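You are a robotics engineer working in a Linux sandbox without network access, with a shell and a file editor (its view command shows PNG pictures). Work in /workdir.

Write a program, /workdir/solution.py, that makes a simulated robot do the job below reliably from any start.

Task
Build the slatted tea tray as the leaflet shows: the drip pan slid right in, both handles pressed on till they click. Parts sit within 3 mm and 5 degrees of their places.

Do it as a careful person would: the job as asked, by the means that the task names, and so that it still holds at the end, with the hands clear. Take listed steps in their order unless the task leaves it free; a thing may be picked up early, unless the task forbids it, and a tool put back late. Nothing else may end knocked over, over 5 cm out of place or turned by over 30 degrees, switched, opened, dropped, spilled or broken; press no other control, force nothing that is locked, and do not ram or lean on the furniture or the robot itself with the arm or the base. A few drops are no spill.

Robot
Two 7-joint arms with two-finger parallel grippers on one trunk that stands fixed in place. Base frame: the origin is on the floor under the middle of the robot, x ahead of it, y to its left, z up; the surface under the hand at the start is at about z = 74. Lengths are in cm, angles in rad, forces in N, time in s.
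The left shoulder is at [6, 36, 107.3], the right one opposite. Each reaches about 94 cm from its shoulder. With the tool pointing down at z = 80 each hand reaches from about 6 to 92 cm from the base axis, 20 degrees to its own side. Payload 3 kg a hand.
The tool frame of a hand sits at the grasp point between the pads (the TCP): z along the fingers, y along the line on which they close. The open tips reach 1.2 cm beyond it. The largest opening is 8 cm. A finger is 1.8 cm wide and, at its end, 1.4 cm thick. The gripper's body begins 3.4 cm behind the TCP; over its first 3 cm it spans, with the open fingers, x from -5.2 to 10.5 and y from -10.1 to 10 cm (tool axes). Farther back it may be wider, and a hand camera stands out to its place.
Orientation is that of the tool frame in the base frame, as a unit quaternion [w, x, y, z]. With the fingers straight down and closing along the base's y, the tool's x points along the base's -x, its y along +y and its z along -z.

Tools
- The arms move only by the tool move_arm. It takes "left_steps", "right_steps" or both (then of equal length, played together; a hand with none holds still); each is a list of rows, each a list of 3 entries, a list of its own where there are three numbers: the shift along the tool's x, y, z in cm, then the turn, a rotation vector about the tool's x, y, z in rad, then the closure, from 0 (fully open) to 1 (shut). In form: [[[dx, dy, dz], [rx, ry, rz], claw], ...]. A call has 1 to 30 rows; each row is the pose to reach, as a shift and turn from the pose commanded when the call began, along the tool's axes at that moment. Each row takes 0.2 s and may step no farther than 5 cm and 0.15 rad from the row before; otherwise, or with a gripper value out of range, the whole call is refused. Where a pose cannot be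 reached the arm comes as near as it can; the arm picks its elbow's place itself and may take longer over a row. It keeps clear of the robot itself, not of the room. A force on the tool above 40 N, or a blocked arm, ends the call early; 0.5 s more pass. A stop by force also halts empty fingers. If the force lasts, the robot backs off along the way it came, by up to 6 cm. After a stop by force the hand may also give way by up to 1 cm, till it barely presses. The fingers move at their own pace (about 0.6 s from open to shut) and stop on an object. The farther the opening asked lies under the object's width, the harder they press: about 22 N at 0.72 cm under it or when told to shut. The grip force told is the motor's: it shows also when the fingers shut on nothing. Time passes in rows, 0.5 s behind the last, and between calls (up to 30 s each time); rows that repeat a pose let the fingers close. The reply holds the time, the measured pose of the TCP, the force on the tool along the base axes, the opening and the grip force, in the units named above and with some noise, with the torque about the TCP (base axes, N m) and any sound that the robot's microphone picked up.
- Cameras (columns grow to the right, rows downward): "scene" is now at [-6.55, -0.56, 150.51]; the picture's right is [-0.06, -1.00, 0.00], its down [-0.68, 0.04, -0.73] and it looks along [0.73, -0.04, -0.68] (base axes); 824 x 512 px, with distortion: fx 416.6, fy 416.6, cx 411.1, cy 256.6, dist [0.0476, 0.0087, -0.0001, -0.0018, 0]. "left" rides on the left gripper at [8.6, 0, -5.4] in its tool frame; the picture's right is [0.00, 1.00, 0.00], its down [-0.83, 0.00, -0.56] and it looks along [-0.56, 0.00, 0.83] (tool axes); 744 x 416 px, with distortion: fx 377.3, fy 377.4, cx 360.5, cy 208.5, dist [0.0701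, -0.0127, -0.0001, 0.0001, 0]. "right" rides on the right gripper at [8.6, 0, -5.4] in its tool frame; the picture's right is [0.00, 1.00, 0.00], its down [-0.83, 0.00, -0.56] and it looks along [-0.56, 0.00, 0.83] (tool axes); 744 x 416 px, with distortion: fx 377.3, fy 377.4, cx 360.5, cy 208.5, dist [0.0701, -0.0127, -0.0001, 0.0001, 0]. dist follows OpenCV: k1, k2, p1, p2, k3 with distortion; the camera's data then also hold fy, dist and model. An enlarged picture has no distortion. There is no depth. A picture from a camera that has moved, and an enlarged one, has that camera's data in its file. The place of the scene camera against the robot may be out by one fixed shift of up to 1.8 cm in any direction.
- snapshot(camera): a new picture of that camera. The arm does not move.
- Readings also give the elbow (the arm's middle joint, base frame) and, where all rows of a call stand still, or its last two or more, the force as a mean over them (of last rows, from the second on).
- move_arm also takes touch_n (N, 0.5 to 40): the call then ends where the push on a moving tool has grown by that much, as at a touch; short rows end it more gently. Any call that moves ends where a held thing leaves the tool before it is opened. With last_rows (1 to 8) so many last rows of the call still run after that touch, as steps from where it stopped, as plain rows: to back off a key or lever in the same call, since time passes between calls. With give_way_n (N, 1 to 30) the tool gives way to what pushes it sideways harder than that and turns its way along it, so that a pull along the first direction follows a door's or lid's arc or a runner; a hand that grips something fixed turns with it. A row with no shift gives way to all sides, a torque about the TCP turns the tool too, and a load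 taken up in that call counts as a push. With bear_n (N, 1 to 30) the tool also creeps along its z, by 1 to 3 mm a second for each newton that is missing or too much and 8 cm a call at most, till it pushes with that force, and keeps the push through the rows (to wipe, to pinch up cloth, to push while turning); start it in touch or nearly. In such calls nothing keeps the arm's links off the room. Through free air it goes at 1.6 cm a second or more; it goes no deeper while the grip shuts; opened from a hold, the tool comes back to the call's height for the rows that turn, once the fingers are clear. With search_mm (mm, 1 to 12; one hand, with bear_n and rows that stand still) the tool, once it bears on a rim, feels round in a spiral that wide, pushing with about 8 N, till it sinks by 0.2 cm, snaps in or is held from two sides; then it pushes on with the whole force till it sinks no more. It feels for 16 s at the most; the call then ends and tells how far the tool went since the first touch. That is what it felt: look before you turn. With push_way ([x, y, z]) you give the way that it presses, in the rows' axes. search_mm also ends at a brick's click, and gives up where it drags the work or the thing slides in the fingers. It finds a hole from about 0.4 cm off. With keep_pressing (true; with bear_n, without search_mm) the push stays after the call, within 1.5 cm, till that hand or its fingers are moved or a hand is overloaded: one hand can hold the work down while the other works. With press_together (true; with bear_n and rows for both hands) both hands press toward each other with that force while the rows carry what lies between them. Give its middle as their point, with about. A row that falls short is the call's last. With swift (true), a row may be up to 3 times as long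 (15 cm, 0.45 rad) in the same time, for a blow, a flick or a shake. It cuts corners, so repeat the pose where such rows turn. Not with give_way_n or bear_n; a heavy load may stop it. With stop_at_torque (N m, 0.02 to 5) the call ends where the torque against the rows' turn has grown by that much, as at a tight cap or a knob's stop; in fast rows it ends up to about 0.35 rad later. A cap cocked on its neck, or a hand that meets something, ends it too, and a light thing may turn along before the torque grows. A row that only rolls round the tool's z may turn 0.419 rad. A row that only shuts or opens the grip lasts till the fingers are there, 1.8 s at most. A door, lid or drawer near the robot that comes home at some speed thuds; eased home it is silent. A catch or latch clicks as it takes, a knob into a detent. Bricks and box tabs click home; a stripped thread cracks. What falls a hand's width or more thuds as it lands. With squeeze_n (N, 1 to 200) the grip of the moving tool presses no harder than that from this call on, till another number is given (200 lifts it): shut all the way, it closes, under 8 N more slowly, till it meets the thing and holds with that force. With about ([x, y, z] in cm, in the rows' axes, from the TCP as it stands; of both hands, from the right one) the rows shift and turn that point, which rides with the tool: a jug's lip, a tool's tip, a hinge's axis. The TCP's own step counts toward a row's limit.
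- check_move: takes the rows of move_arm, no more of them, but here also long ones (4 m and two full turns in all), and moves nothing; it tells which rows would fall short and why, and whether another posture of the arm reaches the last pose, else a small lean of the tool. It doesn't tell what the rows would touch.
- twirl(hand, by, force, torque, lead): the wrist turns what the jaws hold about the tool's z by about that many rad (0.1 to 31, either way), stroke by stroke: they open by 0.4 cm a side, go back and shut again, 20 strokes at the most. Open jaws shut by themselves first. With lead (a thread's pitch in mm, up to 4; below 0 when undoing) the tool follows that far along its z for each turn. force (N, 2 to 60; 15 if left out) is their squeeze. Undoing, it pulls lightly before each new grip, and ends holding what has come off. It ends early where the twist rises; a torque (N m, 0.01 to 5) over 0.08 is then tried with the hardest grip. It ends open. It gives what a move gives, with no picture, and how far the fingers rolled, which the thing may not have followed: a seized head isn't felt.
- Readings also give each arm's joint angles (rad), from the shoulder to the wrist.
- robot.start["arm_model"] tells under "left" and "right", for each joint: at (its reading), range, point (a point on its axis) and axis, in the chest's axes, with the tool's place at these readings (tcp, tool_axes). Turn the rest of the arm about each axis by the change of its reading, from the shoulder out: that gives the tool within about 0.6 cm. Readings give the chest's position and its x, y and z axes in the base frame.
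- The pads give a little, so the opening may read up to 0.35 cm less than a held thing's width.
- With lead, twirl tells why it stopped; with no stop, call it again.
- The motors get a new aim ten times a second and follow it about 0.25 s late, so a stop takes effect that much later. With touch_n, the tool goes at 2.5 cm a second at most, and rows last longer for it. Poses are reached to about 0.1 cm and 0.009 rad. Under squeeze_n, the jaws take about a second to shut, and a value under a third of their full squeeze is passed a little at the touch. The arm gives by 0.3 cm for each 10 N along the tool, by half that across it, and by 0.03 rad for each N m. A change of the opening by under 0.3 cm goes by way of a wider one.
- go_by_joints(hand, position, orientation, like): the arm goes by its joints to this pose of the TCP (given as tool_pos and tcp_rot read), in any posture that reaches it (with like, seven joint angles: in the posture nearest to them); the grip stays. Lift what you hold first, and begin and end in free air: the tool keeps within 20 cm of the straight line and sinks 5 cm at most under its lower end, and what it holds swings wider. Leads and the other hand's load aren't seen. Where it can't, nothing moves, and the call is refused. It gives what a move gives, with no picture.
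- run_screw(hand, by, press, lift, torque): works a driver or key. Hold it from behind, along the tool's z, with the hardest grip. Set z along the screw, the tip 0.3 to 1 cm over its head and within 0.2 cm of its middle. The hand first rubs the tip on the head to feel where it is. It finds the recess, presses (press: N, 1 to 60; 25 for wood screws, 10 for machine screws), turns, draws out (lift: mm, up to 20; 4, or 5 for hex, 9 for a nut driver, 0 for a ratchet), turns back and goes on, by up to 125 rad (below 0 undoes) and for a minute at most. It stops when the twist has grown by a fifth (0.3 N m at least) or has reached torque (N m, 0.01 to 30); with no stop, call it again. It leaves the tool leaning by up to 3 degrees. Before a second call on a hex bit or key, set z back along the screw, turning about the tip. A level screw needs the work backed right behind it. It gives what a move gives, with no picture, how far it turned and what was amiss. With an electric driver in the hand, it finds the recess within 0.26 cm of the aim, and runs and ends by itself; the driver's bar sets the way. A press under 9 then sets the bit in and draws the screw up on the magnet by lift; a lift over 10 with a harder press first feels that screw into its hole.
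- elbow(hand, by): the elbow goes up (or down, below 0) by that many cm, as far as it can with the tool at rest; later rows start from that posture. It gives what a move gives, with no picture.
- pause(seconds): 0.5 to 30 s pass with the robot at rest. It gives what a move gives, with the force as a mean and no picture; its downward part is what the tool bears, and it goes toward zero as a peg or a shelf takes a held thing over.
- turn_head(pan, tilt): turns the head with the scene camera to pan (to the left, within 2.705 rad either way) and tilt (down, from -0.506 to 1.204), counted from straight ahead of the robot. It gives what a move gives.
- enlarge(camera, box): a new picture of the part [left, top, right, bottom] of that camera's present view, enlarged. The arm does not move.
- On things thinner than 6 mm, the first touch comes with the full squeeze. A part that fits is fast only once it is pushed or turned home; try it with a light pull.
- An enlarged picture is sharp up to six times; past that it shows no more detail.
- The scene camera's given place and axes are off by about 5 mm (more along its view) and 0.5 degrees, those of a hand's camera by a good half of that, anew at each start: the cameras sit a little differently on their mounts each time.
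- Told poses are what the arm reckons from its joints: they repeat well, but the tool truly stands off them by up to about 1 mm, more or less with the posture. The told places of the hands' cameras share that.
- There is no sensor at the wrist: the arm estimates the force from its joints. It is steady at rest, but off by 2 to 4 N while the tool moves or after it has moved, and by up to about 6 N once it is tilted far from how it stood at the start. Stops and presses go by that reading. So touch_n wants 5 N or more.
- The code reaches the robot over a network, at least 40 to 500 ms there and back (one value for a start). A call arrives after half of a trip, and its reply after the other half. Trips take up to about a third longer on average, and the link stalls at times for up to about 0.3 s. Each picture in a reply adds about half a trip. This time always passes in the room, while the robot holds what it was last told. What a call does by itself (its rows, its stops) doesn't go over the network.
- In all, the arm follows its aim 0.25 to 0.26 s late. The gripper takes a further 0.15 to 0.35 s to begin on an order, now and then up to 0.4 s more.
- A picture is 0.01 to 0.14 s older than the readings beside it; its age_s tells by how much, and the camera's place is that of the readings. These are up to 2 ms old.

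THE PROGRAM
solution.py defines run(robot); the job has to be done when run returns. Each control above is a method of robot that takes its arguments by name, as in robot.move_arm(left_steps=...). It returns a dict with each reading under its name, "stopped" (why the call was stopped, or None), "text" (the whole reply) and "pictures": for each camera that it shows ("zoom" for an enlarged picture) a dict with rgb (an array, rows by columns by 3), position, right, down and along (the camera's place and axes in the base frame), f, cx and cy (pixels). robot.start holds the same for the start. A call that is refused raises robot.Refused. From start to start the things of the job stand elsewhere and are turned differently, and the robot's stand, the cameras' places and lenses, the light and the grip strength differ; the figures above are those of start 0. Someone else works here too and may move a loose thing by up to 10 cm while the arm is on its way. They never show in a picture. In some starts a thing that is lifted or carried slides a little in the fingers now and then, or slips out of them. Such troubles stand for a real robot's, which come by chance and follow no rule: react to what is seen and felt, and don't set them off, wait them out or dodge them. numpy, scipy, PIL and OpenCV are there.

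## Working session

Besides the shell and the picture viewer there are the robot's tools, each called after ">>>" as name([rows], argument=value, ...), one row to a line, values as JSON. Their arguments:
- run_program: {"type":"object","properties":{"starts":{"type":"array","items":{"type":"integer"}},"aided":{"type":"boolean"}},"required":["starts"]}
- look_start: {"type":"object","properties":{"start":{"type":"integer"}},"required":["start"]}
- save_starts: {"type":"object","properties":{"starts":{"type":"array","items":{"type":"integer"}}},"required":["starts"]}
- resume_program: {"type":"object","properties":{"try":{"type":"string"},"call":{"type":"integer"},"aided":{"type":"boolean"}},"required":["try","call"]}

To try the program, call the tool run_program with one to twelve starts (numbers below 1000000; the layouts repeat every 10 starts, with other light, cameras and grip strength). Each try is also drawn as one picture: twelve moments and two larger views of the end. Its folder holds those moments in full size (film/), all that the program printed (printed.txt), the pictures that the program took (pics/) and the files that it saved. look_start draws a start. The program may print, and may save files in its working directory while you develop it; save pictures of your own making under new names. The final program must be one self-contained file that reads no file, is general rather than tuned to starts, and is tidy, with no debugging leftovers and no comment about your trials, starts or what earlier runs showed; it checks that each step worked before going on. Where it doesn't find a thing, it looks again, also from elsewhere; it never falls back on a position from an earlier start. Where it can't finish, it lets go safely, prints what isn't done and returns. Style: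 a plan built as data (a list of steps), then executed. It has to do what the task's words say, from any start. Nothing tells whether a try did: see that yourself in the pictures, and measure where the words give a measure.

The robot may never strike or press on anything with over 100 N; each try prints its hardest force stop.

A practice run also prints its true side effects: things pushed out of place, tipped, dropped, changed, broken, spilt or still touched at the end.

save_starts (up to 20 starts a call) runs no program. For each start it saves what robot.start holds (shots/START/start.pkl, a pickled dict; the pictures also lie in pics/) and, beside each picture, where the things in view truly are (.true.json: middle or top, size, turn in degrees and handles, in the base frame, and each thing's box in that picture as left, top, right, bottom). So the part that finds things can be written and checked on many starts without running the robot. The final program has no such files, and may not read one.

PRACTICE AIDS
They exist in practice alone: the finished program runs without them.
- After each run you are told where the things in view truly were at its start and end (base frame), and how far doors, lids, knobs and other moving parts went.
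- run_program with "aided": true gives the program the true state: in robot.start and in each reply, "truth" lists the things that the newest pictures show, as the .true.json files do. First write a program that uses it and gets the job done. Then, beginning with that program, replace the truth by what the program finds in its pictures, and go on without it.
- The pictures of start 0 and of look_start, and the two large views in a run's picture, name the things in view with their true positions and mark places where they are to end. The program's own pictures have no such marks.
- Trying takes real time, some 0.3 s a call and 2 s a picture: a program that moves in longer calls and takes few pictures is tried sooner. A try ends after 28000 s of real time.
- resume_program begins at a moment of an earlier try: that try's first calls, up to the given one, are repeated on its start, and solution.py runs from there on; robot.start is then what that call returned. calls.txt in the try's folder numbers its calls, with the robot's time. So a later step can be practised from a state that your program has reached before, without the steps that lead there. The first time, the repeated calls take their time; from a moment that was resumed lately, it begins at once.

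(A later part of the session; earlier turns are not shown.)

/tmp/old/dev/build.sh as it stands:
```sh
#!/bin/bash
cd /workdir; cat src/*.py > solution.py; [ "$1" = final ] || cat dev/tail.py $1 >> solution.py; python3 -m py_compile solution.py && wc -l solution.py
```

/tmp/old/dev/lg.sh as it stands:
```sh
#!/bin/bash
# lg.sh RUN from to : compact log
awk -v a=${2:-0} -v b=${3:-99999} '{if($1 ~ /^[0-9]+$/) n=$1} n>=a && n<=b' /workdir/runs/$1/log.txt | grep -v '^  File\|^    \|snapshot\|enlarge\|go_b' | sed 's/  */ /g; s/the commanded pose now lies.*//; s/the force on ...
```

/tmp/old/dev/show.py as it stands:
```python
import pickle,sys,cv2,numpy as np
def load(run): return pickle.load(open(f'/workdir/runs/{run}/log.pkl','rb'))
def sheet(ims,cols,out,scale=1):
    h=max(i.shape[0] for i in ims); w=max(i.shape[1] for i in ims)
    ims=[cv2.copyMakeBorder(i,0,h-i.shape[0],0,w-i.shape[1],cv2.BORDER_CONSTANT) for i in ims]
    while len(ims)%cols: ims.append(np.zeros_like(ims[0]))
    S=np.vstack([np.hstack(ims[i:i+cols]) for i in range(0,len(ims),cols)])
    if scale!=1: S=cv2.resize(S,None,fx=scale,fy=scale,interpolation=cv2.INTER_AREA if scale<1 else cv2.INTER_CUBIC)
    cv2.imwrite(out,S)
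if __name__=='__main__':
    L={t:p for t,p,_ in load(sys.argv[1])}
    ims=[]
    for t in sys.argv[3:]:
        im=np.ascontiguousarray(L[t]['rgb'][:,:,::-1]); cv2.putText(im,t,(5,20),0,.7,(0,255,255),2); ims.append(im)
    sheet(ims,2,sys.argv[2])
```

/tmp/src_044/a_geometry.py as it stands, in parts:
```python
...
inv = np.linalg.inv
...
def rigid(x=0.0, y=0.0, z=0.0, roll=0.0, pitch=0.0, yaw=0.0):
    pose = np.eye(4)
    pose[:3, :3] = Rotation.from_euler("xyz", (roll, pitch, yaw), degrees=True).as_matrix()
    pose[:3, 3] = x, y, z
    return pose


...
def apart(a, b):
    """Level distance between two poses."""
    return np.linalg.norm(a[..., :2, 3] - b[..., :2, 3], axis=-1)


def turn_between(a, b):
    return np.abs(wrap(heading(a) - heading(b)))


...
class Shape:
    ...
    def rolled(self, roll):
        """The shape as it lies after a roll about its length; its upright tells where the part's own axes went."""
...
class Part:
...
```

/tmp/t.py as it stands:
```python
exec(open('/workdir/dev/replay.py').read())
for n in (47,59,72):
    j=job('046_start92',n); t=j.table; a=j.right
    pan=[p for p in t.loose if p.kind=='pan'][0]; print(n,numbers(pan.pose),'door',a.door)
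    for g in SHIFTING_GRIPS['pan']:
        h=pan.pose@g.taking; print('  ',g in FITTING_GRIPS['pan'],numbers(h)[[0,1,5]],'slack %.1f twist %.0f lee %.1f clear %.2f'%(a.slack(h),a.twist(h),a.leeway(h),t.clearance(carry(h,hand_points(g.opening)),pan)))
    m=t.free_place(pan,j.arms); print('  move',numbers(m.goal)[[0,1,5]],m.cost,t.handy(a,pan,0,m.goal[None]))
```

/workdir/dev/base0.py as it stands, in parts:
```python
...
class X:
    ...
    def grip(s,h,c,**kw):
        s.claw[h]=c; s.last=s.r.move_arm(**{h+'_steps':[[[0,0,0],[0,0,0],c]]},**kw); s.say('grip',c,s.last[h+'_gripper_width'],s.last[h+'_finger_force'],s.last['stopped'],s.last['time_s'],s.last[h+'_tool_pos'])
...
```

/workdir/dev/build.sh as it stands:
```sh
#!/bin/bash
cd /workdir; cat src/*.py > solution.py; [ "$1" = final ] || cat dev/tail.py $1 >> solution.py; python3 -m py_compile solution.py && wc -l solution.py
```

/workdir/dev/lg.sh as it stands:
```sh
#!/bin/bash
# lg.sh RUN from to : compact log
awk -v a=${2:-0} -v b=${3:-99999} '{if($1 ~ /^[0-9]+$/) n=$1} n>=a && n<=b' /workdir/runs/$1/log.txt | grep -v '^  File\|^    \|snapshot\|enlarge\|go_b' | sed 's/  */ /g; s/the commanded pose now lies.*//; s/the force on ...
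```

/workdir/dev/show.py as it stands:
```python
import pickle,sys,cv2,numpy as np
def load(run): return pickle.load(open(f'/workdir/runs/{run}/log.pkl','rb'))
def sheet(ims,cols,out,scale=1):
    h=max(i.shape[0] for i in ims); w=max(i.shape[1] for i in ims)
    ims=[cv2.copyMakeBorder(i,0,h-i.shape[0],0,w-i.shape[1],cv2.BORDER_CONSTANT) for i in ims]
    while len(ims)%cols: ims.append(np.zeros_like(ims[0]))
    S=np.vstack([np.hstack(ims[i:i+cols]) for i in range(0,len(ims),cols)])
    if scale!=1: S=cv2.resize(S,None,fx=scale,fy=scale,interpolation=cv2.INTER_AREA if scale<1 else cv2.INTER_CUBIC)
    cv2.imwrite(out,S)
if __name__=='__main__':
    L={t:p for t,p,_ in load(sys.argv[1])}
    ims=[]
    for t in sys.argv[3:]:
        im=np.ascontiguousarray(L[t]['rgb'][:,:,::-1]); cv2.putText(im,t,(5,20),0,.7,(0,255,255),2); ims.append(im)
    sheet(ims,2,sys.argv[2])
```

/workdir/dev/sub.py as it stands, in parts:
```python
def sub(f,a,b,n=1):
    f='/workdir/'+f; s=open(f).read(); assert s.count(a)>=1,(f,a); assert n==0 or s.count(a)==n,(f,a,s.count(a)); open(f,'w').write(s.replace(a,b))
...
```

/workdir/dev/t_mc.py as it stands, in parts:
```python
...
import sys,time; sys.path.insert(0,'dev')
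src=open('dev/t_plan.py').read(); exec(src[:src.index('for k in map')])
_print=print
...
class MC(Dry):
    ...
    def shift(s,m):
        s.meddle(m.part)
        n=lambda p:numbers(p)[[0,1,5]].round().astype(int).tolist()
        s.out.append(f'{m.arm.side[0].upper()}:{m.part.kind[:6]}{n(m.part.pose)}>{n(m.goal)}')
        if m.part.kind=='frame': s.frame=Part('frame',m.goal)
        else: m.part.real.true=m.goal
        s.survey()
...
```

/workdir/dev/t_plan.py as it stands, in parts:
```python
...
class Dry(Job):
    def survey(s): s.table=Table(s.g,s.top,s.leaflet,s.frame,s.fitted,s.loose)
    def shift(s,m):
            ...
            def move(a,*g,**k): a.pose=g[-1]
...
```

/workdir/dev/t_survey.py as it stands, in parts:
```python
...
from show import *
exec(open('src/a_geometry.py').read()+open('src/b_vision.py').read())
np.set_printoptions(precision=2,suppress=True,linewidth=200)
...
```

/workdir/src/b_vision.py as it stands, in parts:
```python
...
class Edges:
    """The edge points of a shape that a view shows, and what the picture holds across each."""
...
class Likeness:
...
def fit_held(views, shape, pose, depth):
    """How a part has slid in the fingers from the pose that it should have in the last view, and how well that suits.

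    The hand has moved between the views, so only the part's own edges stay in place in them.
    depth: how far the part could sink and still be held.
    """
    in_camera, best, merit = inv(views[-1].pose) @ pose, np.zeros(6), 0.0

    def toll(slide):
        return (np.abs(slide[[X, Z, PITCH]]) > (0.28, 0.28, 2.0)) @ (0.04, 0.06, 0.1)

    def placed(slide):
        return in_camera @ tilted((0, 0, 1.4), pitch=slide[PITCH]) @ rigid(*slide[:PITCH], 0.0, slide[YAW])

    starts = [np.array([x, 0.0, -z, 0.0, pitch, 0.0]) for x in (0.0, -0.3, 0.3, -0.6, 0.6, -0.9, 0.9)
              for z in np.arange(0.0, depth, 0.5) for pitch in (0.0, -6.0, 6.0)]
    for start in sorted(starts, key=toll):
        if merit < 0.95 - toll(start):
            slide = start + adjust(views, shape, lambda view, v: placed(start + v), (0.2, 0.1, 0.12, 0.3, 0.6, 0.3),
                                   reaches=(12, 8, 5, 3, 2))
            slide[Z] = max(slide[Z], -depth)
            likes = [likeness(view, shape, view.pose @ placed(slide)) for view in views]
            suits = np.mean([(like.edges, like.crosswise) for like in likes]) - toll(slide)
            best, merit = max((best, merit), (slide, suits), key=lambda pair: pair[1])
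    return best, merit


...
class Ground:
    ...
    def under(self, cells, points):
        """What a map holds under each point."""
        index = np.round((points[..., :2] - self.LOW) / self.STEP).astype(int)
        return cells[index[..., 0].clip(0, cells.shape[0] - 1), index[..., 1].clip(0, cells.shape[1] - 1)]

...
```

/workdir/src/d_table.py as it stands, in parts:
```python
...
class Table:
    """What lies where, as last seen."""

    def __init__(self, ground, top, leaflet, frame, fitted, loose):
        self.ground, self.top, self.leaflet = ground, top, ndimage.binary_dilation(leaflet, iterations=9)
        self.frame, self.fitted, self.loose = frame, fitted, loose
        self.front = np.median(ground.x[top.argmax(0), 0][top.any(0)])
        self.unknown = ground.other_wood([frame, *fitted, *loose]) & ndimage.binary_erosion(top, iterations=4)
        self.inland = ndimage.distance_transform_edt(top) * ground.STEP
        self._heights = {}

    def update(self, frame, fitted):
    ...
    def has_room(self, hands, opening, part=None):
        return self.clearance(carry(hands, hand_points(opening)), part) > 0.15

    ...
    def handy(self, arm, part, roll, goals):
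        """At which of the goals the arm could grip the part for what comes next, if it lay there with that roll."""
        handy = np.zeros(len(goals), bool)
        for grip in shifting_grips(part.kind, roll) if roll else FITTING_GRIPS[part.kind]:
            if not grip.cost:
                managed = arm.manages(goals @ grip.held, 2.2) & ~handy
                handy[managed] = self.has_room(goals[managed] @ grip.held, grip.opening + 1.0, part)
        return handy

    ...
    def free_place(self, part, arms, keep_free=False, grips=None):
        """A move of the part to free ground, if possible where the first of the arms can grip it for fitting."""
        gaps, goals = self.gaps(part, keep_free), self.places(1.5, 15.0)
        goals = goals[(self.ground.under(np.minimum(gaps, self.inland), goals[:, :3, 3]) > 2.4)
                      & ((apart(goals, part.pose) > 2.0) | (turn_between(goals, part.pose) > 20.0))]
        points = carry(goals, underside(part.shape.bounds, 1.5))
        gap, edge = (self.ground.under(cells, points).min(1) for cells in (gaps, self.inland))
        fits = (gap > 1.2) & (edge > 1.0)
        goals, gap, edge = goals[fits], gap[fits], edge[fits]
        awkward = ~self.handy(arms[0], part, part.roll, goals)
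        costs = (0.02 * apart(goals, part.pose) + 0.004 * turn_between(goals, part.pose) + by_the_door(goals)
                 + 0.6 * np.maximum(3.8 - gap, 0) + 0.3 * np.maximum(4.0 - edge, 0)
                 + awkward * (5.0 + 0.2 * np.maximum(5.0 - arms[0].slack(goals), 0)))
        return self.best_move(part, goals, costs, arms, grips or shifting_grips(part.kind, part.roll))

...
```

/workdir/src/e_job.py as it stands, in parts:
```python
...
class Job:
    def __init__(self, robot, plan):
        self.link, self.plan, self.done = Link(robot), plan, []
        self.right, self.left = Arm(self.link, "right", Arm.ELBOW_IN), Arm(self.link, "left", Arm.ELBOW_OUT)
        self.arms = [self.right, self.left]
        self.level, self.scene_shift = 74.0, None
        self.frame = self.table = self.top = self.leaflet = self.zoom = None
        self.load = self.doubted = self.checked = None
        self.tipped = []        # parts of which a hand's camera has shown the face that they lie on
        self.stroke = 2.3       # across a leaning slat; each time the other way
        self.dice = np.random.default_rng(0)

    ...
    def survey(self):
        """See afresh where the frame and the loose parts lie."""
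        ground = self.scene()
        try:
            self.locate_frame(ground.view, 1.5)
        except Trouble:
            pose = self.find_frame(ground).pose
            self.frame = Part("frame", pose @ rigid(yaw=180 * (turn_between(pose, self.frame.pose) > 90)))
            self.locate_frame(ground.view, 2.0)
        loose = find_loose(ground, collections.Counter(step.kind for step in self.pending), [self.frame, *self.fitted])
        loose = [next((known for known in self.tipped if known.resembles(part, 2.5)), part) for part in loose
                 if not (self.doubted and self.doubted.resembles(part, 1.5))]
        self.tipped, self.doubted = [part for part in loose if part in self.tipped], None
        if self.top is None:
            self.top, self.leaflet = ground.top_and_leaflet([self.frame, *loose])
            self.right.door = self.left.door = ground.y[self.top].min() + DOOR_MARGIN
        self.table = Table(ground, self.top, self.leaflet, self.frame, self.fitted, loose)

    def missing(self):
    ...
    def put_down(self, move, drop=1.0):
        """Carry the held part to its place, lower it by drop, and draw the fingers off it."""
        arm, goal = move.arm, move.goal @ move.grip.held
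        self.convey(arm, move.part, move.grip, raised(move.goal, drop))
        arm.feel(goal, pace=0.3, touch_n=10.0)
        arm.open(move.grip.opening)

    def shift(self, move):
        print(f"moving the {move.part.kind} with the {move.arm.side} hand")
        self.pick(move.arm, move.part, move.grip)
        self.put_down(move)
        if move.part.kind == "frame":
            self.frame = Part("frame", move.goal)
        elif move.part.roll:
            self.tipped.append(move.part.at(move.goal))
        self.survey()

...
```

```bash
cd /workdir; python3 - <<'EOF'
import sys; sys.path.insert(0,'dev')
from sub import *
sub('src/b_vision.py',"""    in_camera, best, merit = inv(views[-1].pose) @ pose, np.zeros(6), 0.0
""","""    in_camera, best, merit = inv(views[-1].pose) @ pose, np.zeros(6), 0.0
    end_shows = Edges(views[-1], shape, in_camera, ()).crosswise.any()
""")
sub('src/b_vision.py',"suits = np.mean([(like.edges, like.crosswise) for like in likes]) - toll(slide)","suits = np.mean([(like.edges, like.crosswise if end_shows else like.edges) for like in likes]) - toll(slide)")
sub('src/d_table.py',"""                handy[managed] = self.has_room(goals[managed] @ grip.held, grip.opening + 1.0, part)
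""","""                handy[managed] = np.all([self.has_room(rigid(x, y) @ goals[managed] @ grip.held, grip.opening, part)
                                         for x in (-0.5, 0.5) for y in (-0.5, 0.5)], axis=0)
""")
sub('src/d_table.py','''        """At which of the goals the arm could grip the part for what comes next, if it lay there with that roll."""''','''        """At which of the goals the arm could grip the part for what comes next, if it lay about there so rolled."""''')
sub('src/d_table.py',"""        goals = goals[(self.ground.under(np.minimum(gaps, self.inland), goals[:, :3, 3]) > 2.4)
                      & ((apart(goals, part.pose) > 2.0) | (turn_between(goals, part.pose) > 20.0))]
""","""        goals = goals[self.ground.under(np.minimum(gaps, self.inland), goals[:, :3, 3]) > 2.4]
        for known in (known for known in [part, *self.vacated] if known.kind == part.kind):
            goals = goals[(apart(goals, known.pose) > 2.0) | (turn_between(goals, known.pose) > 20.0)]
""")
sub('src/d_table.py','''    """What lies where, as last seen."""

    def __init__(self, ground, top, leaflet, frame, fitted, loose):''','''    """What lies where, as last seen; vacated: parts as they lay when they had to be moved, never to be put back so."""

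    def __init__(self, ground, top, leaflet, frame, fitted, loose, vacated):''')
sub('src/d_table.py',"self.frame, self.fitted, self.loose = frame, fitted, loose","self.frame, self.fitted, self.loose, self.vacated = frame, fitted, loose, vacated")
sub('src/e_job.py',"self.fitted, loose)\n","self.fitted, loose, self.vacated)\n")
sub('src/e_job.py',"        self.stroke = 2.3 ","        self.vacated = []\n        self.stroke = 2.3 ")
sub('src/e_job.py',"""        self.put_down(move)
        if move.part.kind == "frame":
""","""        self.put_down(move)
        self.vacated.append(move.part)
        if move.part.kind == "frame":
""")
sub('dev/t_plan.py',"s.fitted,s.loose)","s.fitted,s.loose,s.vacated)")
sub('dev/t_mc.py',"        if m.part.kind=='frame': s.frame=Part('frame',m.goal)\n        else: m.part.real","        s.vacated.append(m.part)\n        if m.part.kind=='frame': s.frame=Part('frame',m.goal)\n        else: m.part.real")
EOF
awk 'length>120' src/*.py; OMP_NUM_THREADS=1 python3 dev/t_held3.py 046 044 | grep -v "handle \[\|slat \["; python3 /tmp/t.py | grep move; cat dev/mcs.py
```

```text
start100 85 pan [ 0.   -0.25  1.39] 1.0 -> [ 0.   -0.25  1.39] 1.0
start100 217 bearer [-0.05 -0.5  -0.6 ] 0.8 -> [-0.05 -0.5  -0.6 ] 0.8
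start84 107 bearer [-0.16 -0.27 -0.51] 0.86 -> [-0.16 -0.27 -0.51] 0.86
pan 20 median [ 0.   -0.01  0.01  0.   -0.41 -0.07] mad [0.   0.04 0.04 0.02 0.28 0.12] merit [0.97 0.98 1.  ] t 0.02
bearer 39 median [-0.01  0.01 -0.04  0.01 -0.35  0.04] mad [0.07 0.06 0.05 0.22 0.31 0.11] merit [0.8  0.85 0.88] t 0.28
dark slat 68 median [-0.05  0.01 -0.1  -0.01 -0.49 -0.02] mad [0.17 0.06 0.1  0.13 0.24 0.18] merit [0.77 0.83 0.89] t 0.13
pale slat 55 median [-0.01  0.    0.03 -0.05 -0.61 -0.03] mad [0.11 0.07 0.08 0.11 0.26 0.16] merit [0.9  0.96 0.99] t 0.03
handle 36 median [-0.06  0.01  0.07 -0.    1.16 -0.06] mad [0.09 0.05 0.14 0.1  0.3  0.26] merit [0.76 0.79 0.84] t 0.51
  move [ 85.  -38.5 150. ] 1.5058633062299036 [ True]
  move [ 79. -40. 180.] 0.35678803321977787 [ True]
  move [ 79. -40. 180.] 1.3543587718640309 [ True]
import sys
for f in sys.argv[1:]:
  for l in open(f):
    w=l.split(); print(*w[:3],len([x for x in w if '>' in x]),*[x[:70] for x in w if 'frame' in x or 'PUSH' in x or 'TROUB' in x]) if len(w)>3 and w[1] in('OK','FAIL') else print(l,end='')
```

```bash
cd /workdir; grep "^##" runs/046_start100/log.txt | cut -c1-140; dev/lg.sh 046_start100 78 100 170
```

```text
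## 36 moving the pan with the right hand
## 49 moving the handle with the right hand
## 61 moving the handle with the right hand
## 85 moving: held [ 0.   -0.02 -0.25  0.    1.39 -0.06] 1.0
## 92 drip pan: the right hand did not get there (stopped in row 10 (right hand): the force on the tool changed by as much as was asked; the
## 97 pushing the pan with the right hand
## 105 moving the bearer with the right hand
## 117 moving the frame with the right hand
## 129 moving the bearer with the right hand
## 142 moving the frame with the right hand
## 166 moving: held [-0.   -0.08 -0.08  0.03  0.54 -0.16] 1.0
## 178 moving: drip pan [-0.04 -0.    0.1  -0.   -0.35 -0.15] 0.98
## 178 moving the frame with the right hand
## 192 moving: drip pan [-0.07 -0.01 -0.09  0.    0.43  0.16] 0.94
## 201 moving: held [-0.05  0.01 -0.04 -0.19 -0.44  0.  ] 0.8389660392966755
## 208 moving: back bearer [ 0.04  0.01 -0.05  0.    0.23 -0.  ] 0.91
## 217 moving: held [-0.05  0.   -0.5   0.02 -0.6   0.09] 0.7982788748929177
## 217 front bearer: the bearer has slid in the fingers
## 235 moving: held [-0.02  0.02 -0.02 -0.06 -0.5  -0.07] 0.8641315319470354
## 242 moving: front bearer [ 0.    0.03 -0.11  0.    0.37 -0.08] 0.9
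## 242 moving the dark slat with the left hand
## 268 moving: held [-0.18  0.1  -0.   -0.16 -0.61  0.06] 0.8970563235028179
## 277 moving: dark slat in notch 1 [-0.12 -0.08  0.16  0.   -1.1  -0.26] 0.43
## 277 dark slat in notch 1: it does not sit in its place
## 285 moving: dark slat in notch 1 [-0.09 -0.08  0.11 -0.   -1.07 -0.32] 0.44
## 293 moving: stray (0, array([ 77.54, -21.29,  77.89,   0.  ,   1.05,  -0.79])) 0.45141146583957975
## 293 taking up the stray dark slat
## 306 moving: drip pan [-0.07 -0.03 -0.05  0.    0.31  0.07] 0.95
## 308 moving: back bearer [ 0.03  0.04 -0.05 -0.    0.08  0.02] 0.93
## 310 moving: front bearer [-0.08  0.01 -0.06  0.    0.29 -0.13] 0.94
## 319 moving: held [-0.15  0.07 -0.02 -0.17 -0.71 -0.13] 0.890304392752281
## 328 moving: dark slat in notch 1 [-0.14 -0.01  0.19  0.   -0.82 -0.79] 0.43
## 328 dark slat in notch 1: it does not sit in its place
## 336 moving: dark slat in notch 1 [-0.14 -0.01  0.19  0.   -0.72 -0.77] 0.43
## 344 moving: stray (0, array([ 77.2 , -21.25,  77.8 ,   0.  ,   1.18,  -0.84])) 0.38300175113853363
## 351 moving: dark slat in notch 1 [ 0.11 -0.06 -0.03  0.   -0.49 -0.14] 0.93
## 351 moving the dark slat with the left hand
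## 375 moving: held [-0.2   0.1  -0.15 -0.18 -0.77 -0.02] 0.9207864984343918
## 384 moving: dark slat in notch 3 [ 0.07 -0.01 -0.16 -0.    0.09 -0.08] 0.94
## 384 moving the dark slat with the left hand
## 393 dark slat in notch 5: the part slipped out of the fingers
## 398 moving the dark slat with the left hand
## 420 moving: held [-0.21  0.1  -0.12 -0.07 -0.57 -0.08] 0.9048151952555831
## 429 moving: dark slat in notch 5 [-0.02 -0.03 -0.07 -0.   -0.34 -0.4 ] 0.91
## 438 moving: held [ 0.11  0.1  -0.01 -0.12 -0.87  0.03] 0.9944860923710829
## 447 moving: pale slat in notch 2 [-0.06 -0.05 -0.   -0.    0.04 -0.48] 0.92
## 447 moving the pale slat with the left hand
## 471 moving: held [-0.14  0.08 -0.06 -0.1  -0.71 -0.04] 0.9939310254445948
## 480 moving: pale slat in notch 4 [-0.02 -0.02 -0.02 -0.   -0.   -0.27] 0.96
## 480 moving the pale slat with the left hand
## 504 moving: held [-0.08  0.12  0.06 -0.06 -0.36  0.02] 0.998796893531047
## 513 moving: pale slat in notch 6 [-0.02 -0.04  0.01 -0.    0.   -0.37] 0.96
## 522 moving: held [-0.12  0.07 -0.1   0.01  0.76 -0.12] 0.8461437937352951
## 528 moving: left handle [ 0.07  0.02 -0.07  0.    0.69  0.43] 0.95
## 538 moving: held [-0.15  0.04  0.08  0.05  1.09 -0.35] 0.825746663041396
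## 544 moving: right handle [ 0.1  -0.05 -0.11  0.    0.56 -0.26] 0.73
## 546 moving: drip pan [-0.06 -0.02 -0.1   0.    0.15  0.06] 0.94
## 550 The tray is built.
 fit 78 pan [ 80.31 -36.87 74.09 0. 0. 164.57] [0.97 1. 1. ] 151
 sides {'pan': 1.97}
79 r move 2 [ 82.41 -37.36 78.49 -0.13 0.1 -15.51] w 2.62 F [0.3, 0.9, -0.7] t 180.3 
80 r move 5 {'touch_n': 10.0} [ 82.46 -37.42 75.93 -0.11 -0.02 -15.51] w 2.62 F [0.1, 0.1, 1.4] t 181.9 
81 r move 1 [ 82.47 -37.42 75.92 -0.11 -0.02 -15.4 ] w 1.19 F [0.6, -0.4, 1.5] t 183.2 
82 r move 23 [57.01 -6.78 78.93 0.08 0.08 90.65] w 1.19 F [1.0, 0.6, -0.4] t 188.4 
84 r move 1 [57.05 -7.62 77.98 0.16 -0. 90.97] w 1.19 F [-0.1, 1.9, -2.0] t 189.7 
## 85 moving: held [ 0. -0.02 -0.25 0. 1.39 -0.06] 1.0
86 r move 19 {'touch_n': 12.0} [61.04 -7.57 76.64 -0.16 0.16 90.97] w 1.19 F [-0.3, 1.4, -0.6] t 194.3 
87 r move 15 {'touch_n': 12.0} [69.43 -7.42 76.55 0.08 -0.08 90.89] w 1.19 F [-0.4, 0.0, 0.4] t 198.3 
88 r move 1 [69.44 -7.42 76.56 0.24 -0.08 90.89] w 2.59 F [0.2, -0.4, -0.2] t 199.5 
89 r move 13 [ 73.1 -11.13 91.62 -0.23 0.04 20.17] w 2.59 F [-0.8, 1.1, -1.2] t 202.9 
 fit 90 frame [ 83.8 -9.19 74.09 0. 0. -88.98] [0.81 0.59 0.34] 853
91 r move 12 [73.86 -7.15 81.7 0.08 -0.08 91.13] w 7.97 F [0.8, 0.8, -0.6] t 206.4 
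92 r move 12 {'touch_n': 12.0} [73.96 -7.12 77.8 0.56 -0.25 91.13] w 7.97 F [1.1, 0.0, 0.1] t 209.2 stopped in row 10 (right hand): TOUCH; 
## 92 drip pan: the right hand did not get there (stopped in row 10 (right hand): TOUCH; 
93 r move 1 [73.96 -7.11 77.81 0.48 -0.17 91.13] w 7.97 F [0.3, -0.3, -0.4] t 210.1 
94 r move 4 [74.02 -7.17 81.78 0.48 -0.17 91.13] w 7.97 F [1.3, 1.2, -0.7] t 211.5 
95 r move 15 [ 64.89 -24.99 95.95 -0.11 -0.11 -0.34] w 7.97 F [1.3, 2.2, 0.3] t 215.1 
 survey real 434 cpu 40 frame [ 83.78 -9.18 -88.7 ] bearer[78,-28,168] bearer[61,-31,87] pan[70,-9,-89] pale s[67,8,-1] pale s[61,25,127] dark s[83,14,6] dark s[82,6,5] p
## 97 pushing the pan with the right hand
99 r move 7 [ 72.11 -9.38 79.98 0.05 -15.06 1.38] w 0.0 F [0.5, 0.3, 0.4] t 227.1 
100 r move 14 {'touch_n': 6.0} [ 72.09 -9.36 76.03 0.05 -15.06 1.38] w 0.0 F [-0.4, 0.9, 1.3] t 230.5 
```

```bash
cd /workdir; python3 dev/ov.py 046_start100 85,90,277,328 0.6 2; dev/lg.sh 046_start100 268 278 150;  dev/lg.sh 046_start100 319 329 150
```

```text
## 268 moving: held [-0.18 0.1 -0. -0.16 -0.61 0.06] 0.8970563235028179
 fit 268 frame [ 76.92 -28.04 74.09 0. 0. -90.09] [0.93 0.98 0.96] 331
269 r move 4 [ 77.25 -21.14 82.54 -0.12 -3.67 0.12] w 1.19 F [-0.4, -0.5, 0.4] t 576.7 
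270 r move 14 [ 76.99 -21.13 81.06 0.34 0. 0. ] w 1.19 F [1.3, 0.8, 1.6] t 580.1 
271 r move 1 [ 77.07 -21.14 81.02 -0.23 0.11 -0. ] w 1.19 F [0.5, 2.0, 1.8] t 580.9 
272 r move 7 {'touch_n': 6.0} [ 77.07 -21.12 80.36 -0.23 0. 0. ] w 1.19 F [0.6, -0.2, 1.3] t 583.0 
273 r move 2 [ 77.06 -21.13 80.57 -0.23 0. 0. ] w 1.19 F [1.2, -0.4, 1.2] t 584.0 
274 r move 1 [ 77.06 -21.13 80.57 0.34 0. 0. ] w 1.7 F [0.3, -0.2, 1.6] t 585.6 
275 r move 2 [ 77.07 -21.16 84.61 0.34 -0. 0.11] w 1.7 F [0.0, -1.4, -0.7] t 586.6 
276 r move 4 [ 73.15 -27.71 91.48 0.23 -0.1 -5.73] w 7.99 F [0.9, -0.3, -0.7] t 588.0 
 fit 277 frame [ 76.94 -28.04 74.09 0. 0. -90.13] [0.91 0.92 0.84] 616
 fit 277 dark slat [ 76.84 -21.12 77.85 0. -1.1 -0.39] [0.43 0.4 0.44] 268
## 277 moving: dark slat in notch 1 [-0.12 -0.08 0.16 0. -1.1 -0.26] 0.43
## 277 dark slat in notch 1: it does not sit in its place
278 r move 1 [ 73.22 -27.68 91.55 0.11 0.01 -5.73] w 7.99 F [1.1, -0.5, -0.9] t 589.3 
## 319 moving: held [-0.15 0.07 -0.02 -0.17 -0.71 -0.13] 0.890304392752281
 fit 319 frame [ 76.88 -28.04 74.09 0. 0. -90.1 ] [0.98 0.99 0.99] 330
320 r move 4 [ 77.14 -21.13 82.46 0.11 -3.55 -0. ] w 1.19 F [-0.4, 0.1, 2.1] t 658.0 
321 r move 13 [ 76.91 -21.14 81.07 0.11 -0.23 -0.11] w 1.19 F [2.7, 0.6, 1.1] t 661.2 
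322 r move 1 [ 76.96 -21.15 81.03 0.11 -0.23 -0.11] w 1.19 F [2.5, -0.3, 0.8] t 662.0 
323 r move 7 {'touch_n': 6.0} [ 76.96 -21.1 80.5 -0.11 0.34 -0. ] w 1.19 F [2.7, -0.1, 2.1] t 664.1 
324 r move 2 [ 76.94 -21.12 80.54 0. 0.23 0. ] w 1.19 F [2.3, 0.2, 0.0] t 665.1 
325 r move 1 [ 77.03 -21.11 80.55 0. 0.23 0. ] w 1.7 F [1.3, 1.2, -0.2] t 666.6 
326 r move 2 [ 76.92 -21.07 84.6 0. 0.11 0. ] w 1.7 F [0.8, 0.8, -0.2] t 667.6 
327 r move 4 [ 73.16 -27.73 91.49 0.13 -0.22 -5.39] w 7.99 F [1.1, -1.3, 1.2] t 669.3 
 fit 328 frame [ 76.9 -28.05 74.09 0. 0. -90.04] [0.89 0.92 0.84] 615
 fit 328 dark slat [ 76.77 -21.06 77.88 0. -0.82 -0.83] [ 0.43 0.38 -0.01] 270
## 328 moving: dark slat in notch 1 [-0.14 -0.01 0.19 0. -0.82 -0.79] 0.43
## 328 dark slat in notch 1: it does not sit in its place
329 r move 1 [ 73.16 -27.71 91.47 0.01 -0.23 -5.39] w 7.99 F [0.7, -1.7, 1.3] t 670.5 
```

View /workdir/pics/a.png

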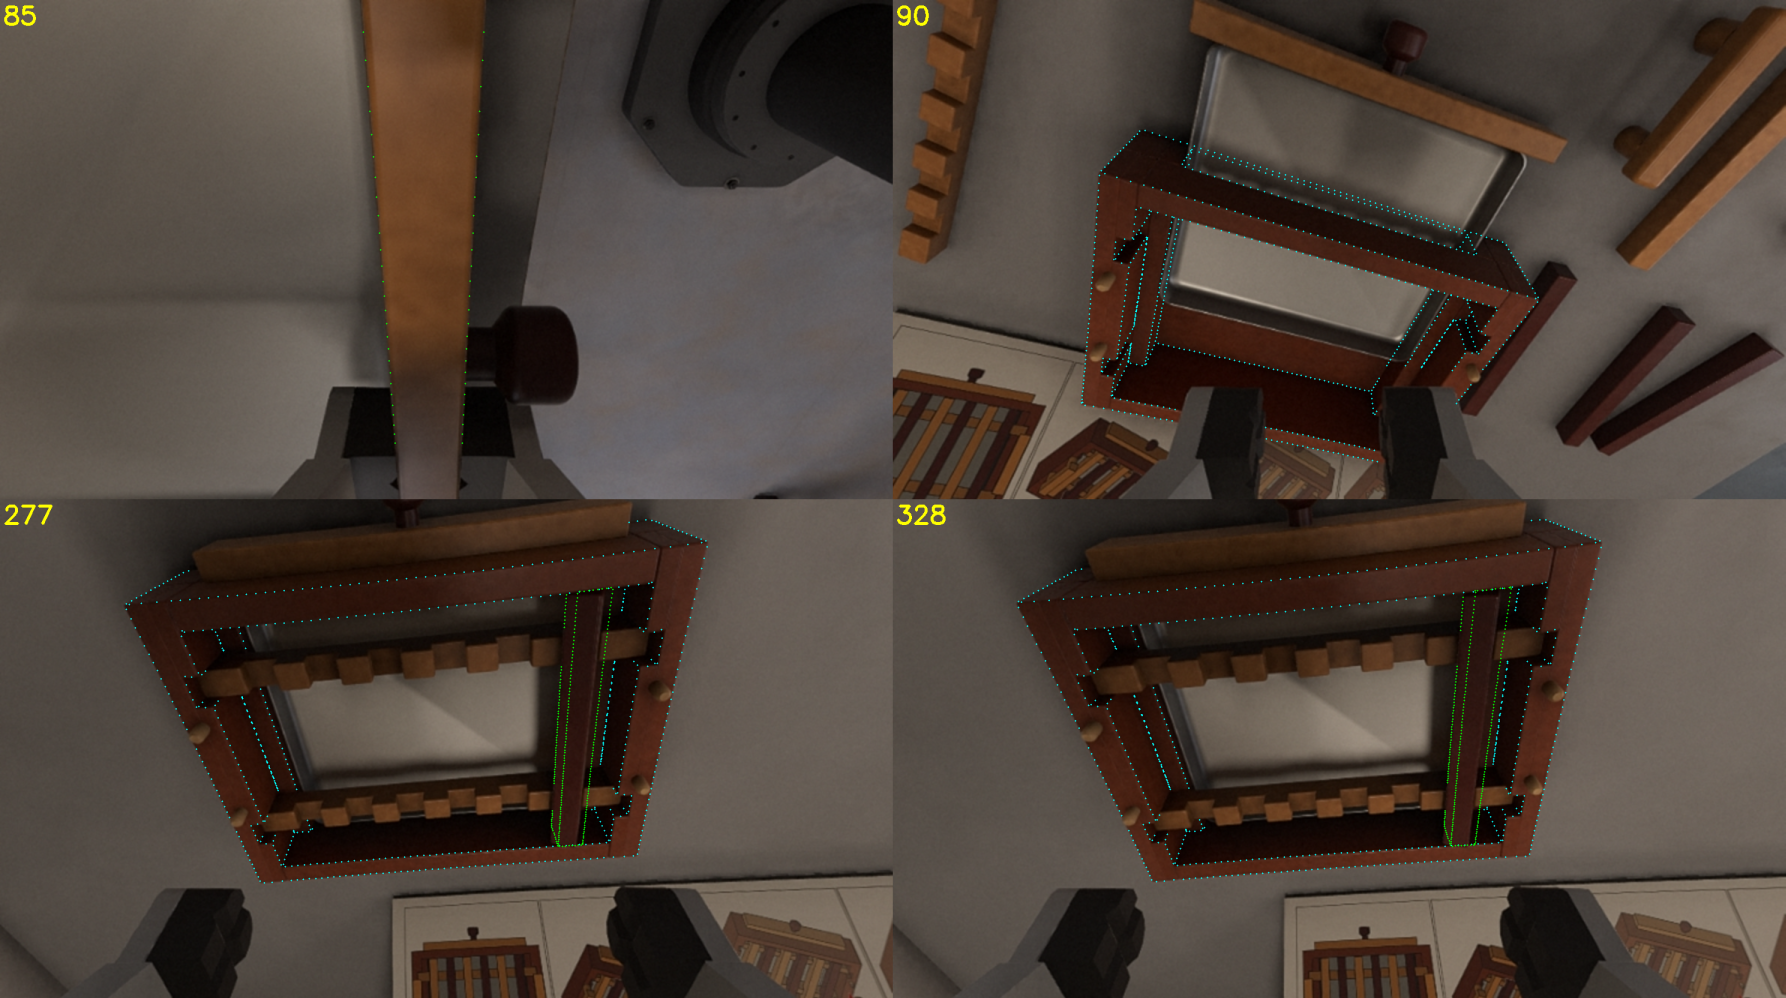

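```bash
cd /workdir; (OMP_NUM_THREADS=1 python3 dev/t_mc.py 300 315 0.12 > /tmp/m1 2>&1 & OMP_NUM_THREADS=1 python3 dev/t_mc.py 315 330 0.12 > /tmp/m2 2>&1; wait); python3 dev/mcs.py /tmp/m1 /tmp/m2 | cut -c1-220; dev/build.sh
```

```text
300 OK 18 13 R:frame[82,-10,-89]>[78,-28,-90]
301 OK 12 8 R:frame[80,-7,-102]>[80,-7,0] R:frame[80,-7,0]>[78,-25,-80] PUSHbeare
302 OK 10 7 R:frame[81,-9,-111]>[80,-8,0] R:frame[80,-8,0]>[79,-28,-80] PUSHdark
303 FAIL 11 8 R:frame[81,-14,-81]>[82,-12,0] R:frame[82,-12,0]>[78,-22,-60]
304 FAIL 4 1 R:frame[80,-10,78]>[78,-10,10]
305 OK 13 9 R:frame[80,-16,-177]>[78,-14,-10] R:frame[78,-14,-10]>[76,-28,-80]
306 OK 10 8 R:frame[80,-12,-89]>[80,-12,0] R:frame[80,-12,0]>[79,-34,-110]
307 OK 14 9 R:frame[82,-19,-93]>[80,-14,-10] MEDDLE:frame[78,-19,-27] R:frame[78,-19,-27]>[78,-28,-80]
308 OK 9 7 R:frame[80,-14,-92]>[79,-13,-10] R:frame[79,-13,-10]>[79,-28,-80]
309 OK 10 7 R:frame[80,-11,99]>[80,-18,0] R:frame[80,-18,0]>[79,-36,-100]
310 OK 13 11 R:frame[82,-10,-89]>[78,-28,-100]
311 OK 11 8 R:frame[80,-7,-102]>[80,-7,0] R:frame[80,-7,0]>[78,-25,-80]
312 OK 9 7 R:frame[81,-9,-111]>[80,-8,0] R:frame[80,-8,0]>[79,-28,-80] PUSHdark
313 OK 10 6 R:frame[81,-14,-81]>[82,-12,0] R:frame[82,-12,0]>[78,-25,-70]
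314 OK 12 10 R:frame[80,-10,78]>[78,-10,10] R:frame[78,-10,10]>[78,-20,-70] PUSHdark
315 OK 16 10 R:frame[80,-16,-177]>[84,-36,-160] R:frame[84,-36,-160]>[76,-28,-80]
316 OK 9 6 R:frame[80,-12,-89]>[80,-12,0] R:frame[80,-12,0]>[79,-34,-110]
317 OK 14 10 R:frame[82,-19,-93]>[80,-14,-10] R:frame[80,-14,-10]>[78,-28,-80] R:frame[78,-28,-80]>[79,-28,-90]
318 OK 11 8 R:frame[80,-14,-92]>[79,-13,-10] R:frame[79,-13,-10]>[79,-28,-80]
319 OK 13 7 MEDDLE:frame[81,-15,90] R:frame[81,-15,90]>[80,-18,0] MEDDLE:frame[80,-27,-17] R:frame[80,-27,-17]>[79,-36,-100]
320 OK 17 10 MEDDLE:frame[83,-18,-78] R:frame[83,-18,-78]>[78,-26,-80]
321 OK 11 7 R:frame[80,-7,-102]>[80,-7,0] R:frame[80,-7,0]>[78,-26,-80]
322 OK 13 9 R:frame[81,-9,-111]>[80,-8,0] R:frame[80,-8,0]>[79,-28,-80] PUSHdark
323 OK 13 7 R:frame[81,-14,-81]>[82,-12,0] R:frame[82,-12,0]>[70,-26,0]
324 OK 12 9 R:frame[80,-10,78]>[78,-10,10] R:frame[78,-10,10]>[79,-28,-100]
325 OK 10 8 R:frame[80,-16,-177]>[78,-14,-10] R:frame[78,-14,-10]>[76,-28,-80]
326 OK 10 6 R:frame[80,-12,-89]>[80,-12,0] MEDDLE:frame[81,-16,12] R:frame[81,-16,12]>[79,-34,-110]
327 OK 12 10 R:frame[82,-19,-93]>[80,-14,-10] R:frame[80,-14,-10]>[78,-26,-70]
328 OK 10 7 R:frame[80,-14,-92]>[79,-13,-10] R:frame[79,-13,-10]>[78,-31,-90]
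329 OK 11 8 MEDDLE:frame[84,-9,89] R:frame[84,-9,89]>[80,-18,0] R:frame[80,-18,0]>[79,-36,-100]
2003 solution.py
```

```bash
cd /workdir; grep FAIL /tmp/m1 | cut -c1-900
```

```text
303 FAIL 11 R:frame[81,-14,-81]>[82,-12,0] P R:bearer[69,-24,91]>[60,-38,105] R:frame[82,-12,0]>[78,-22,-60] B B L:darks[80,21,-63]>[72,-1,-75] MEDDLE:darks[77,-1,-63] L:darks[77,-1,-63]>[72,4,-150] MEDDLE:darks[68,0,-160] D L:darks[82,9,157]>[72,4,-135] D MEDDLE:darks[78,1,-20] L:darks[79,1,-20]>[72,0,15] MEDDLE:darks[75,-1,4] MEDDLE:darks[78,5,23] L:darks[78,5,23]>[72,4,30] MEDDLE:darks[68,-1,32]
304 FAIL 4 MEDDLE:bearer[62,-16,-94] R:frame[80,-10,78]>[78,-10,10] MEDDLE:pan[73,-41,-104] MEDDLE:pan[75,-48,-114] MEDDLE:pan[71,-44,-94]
```

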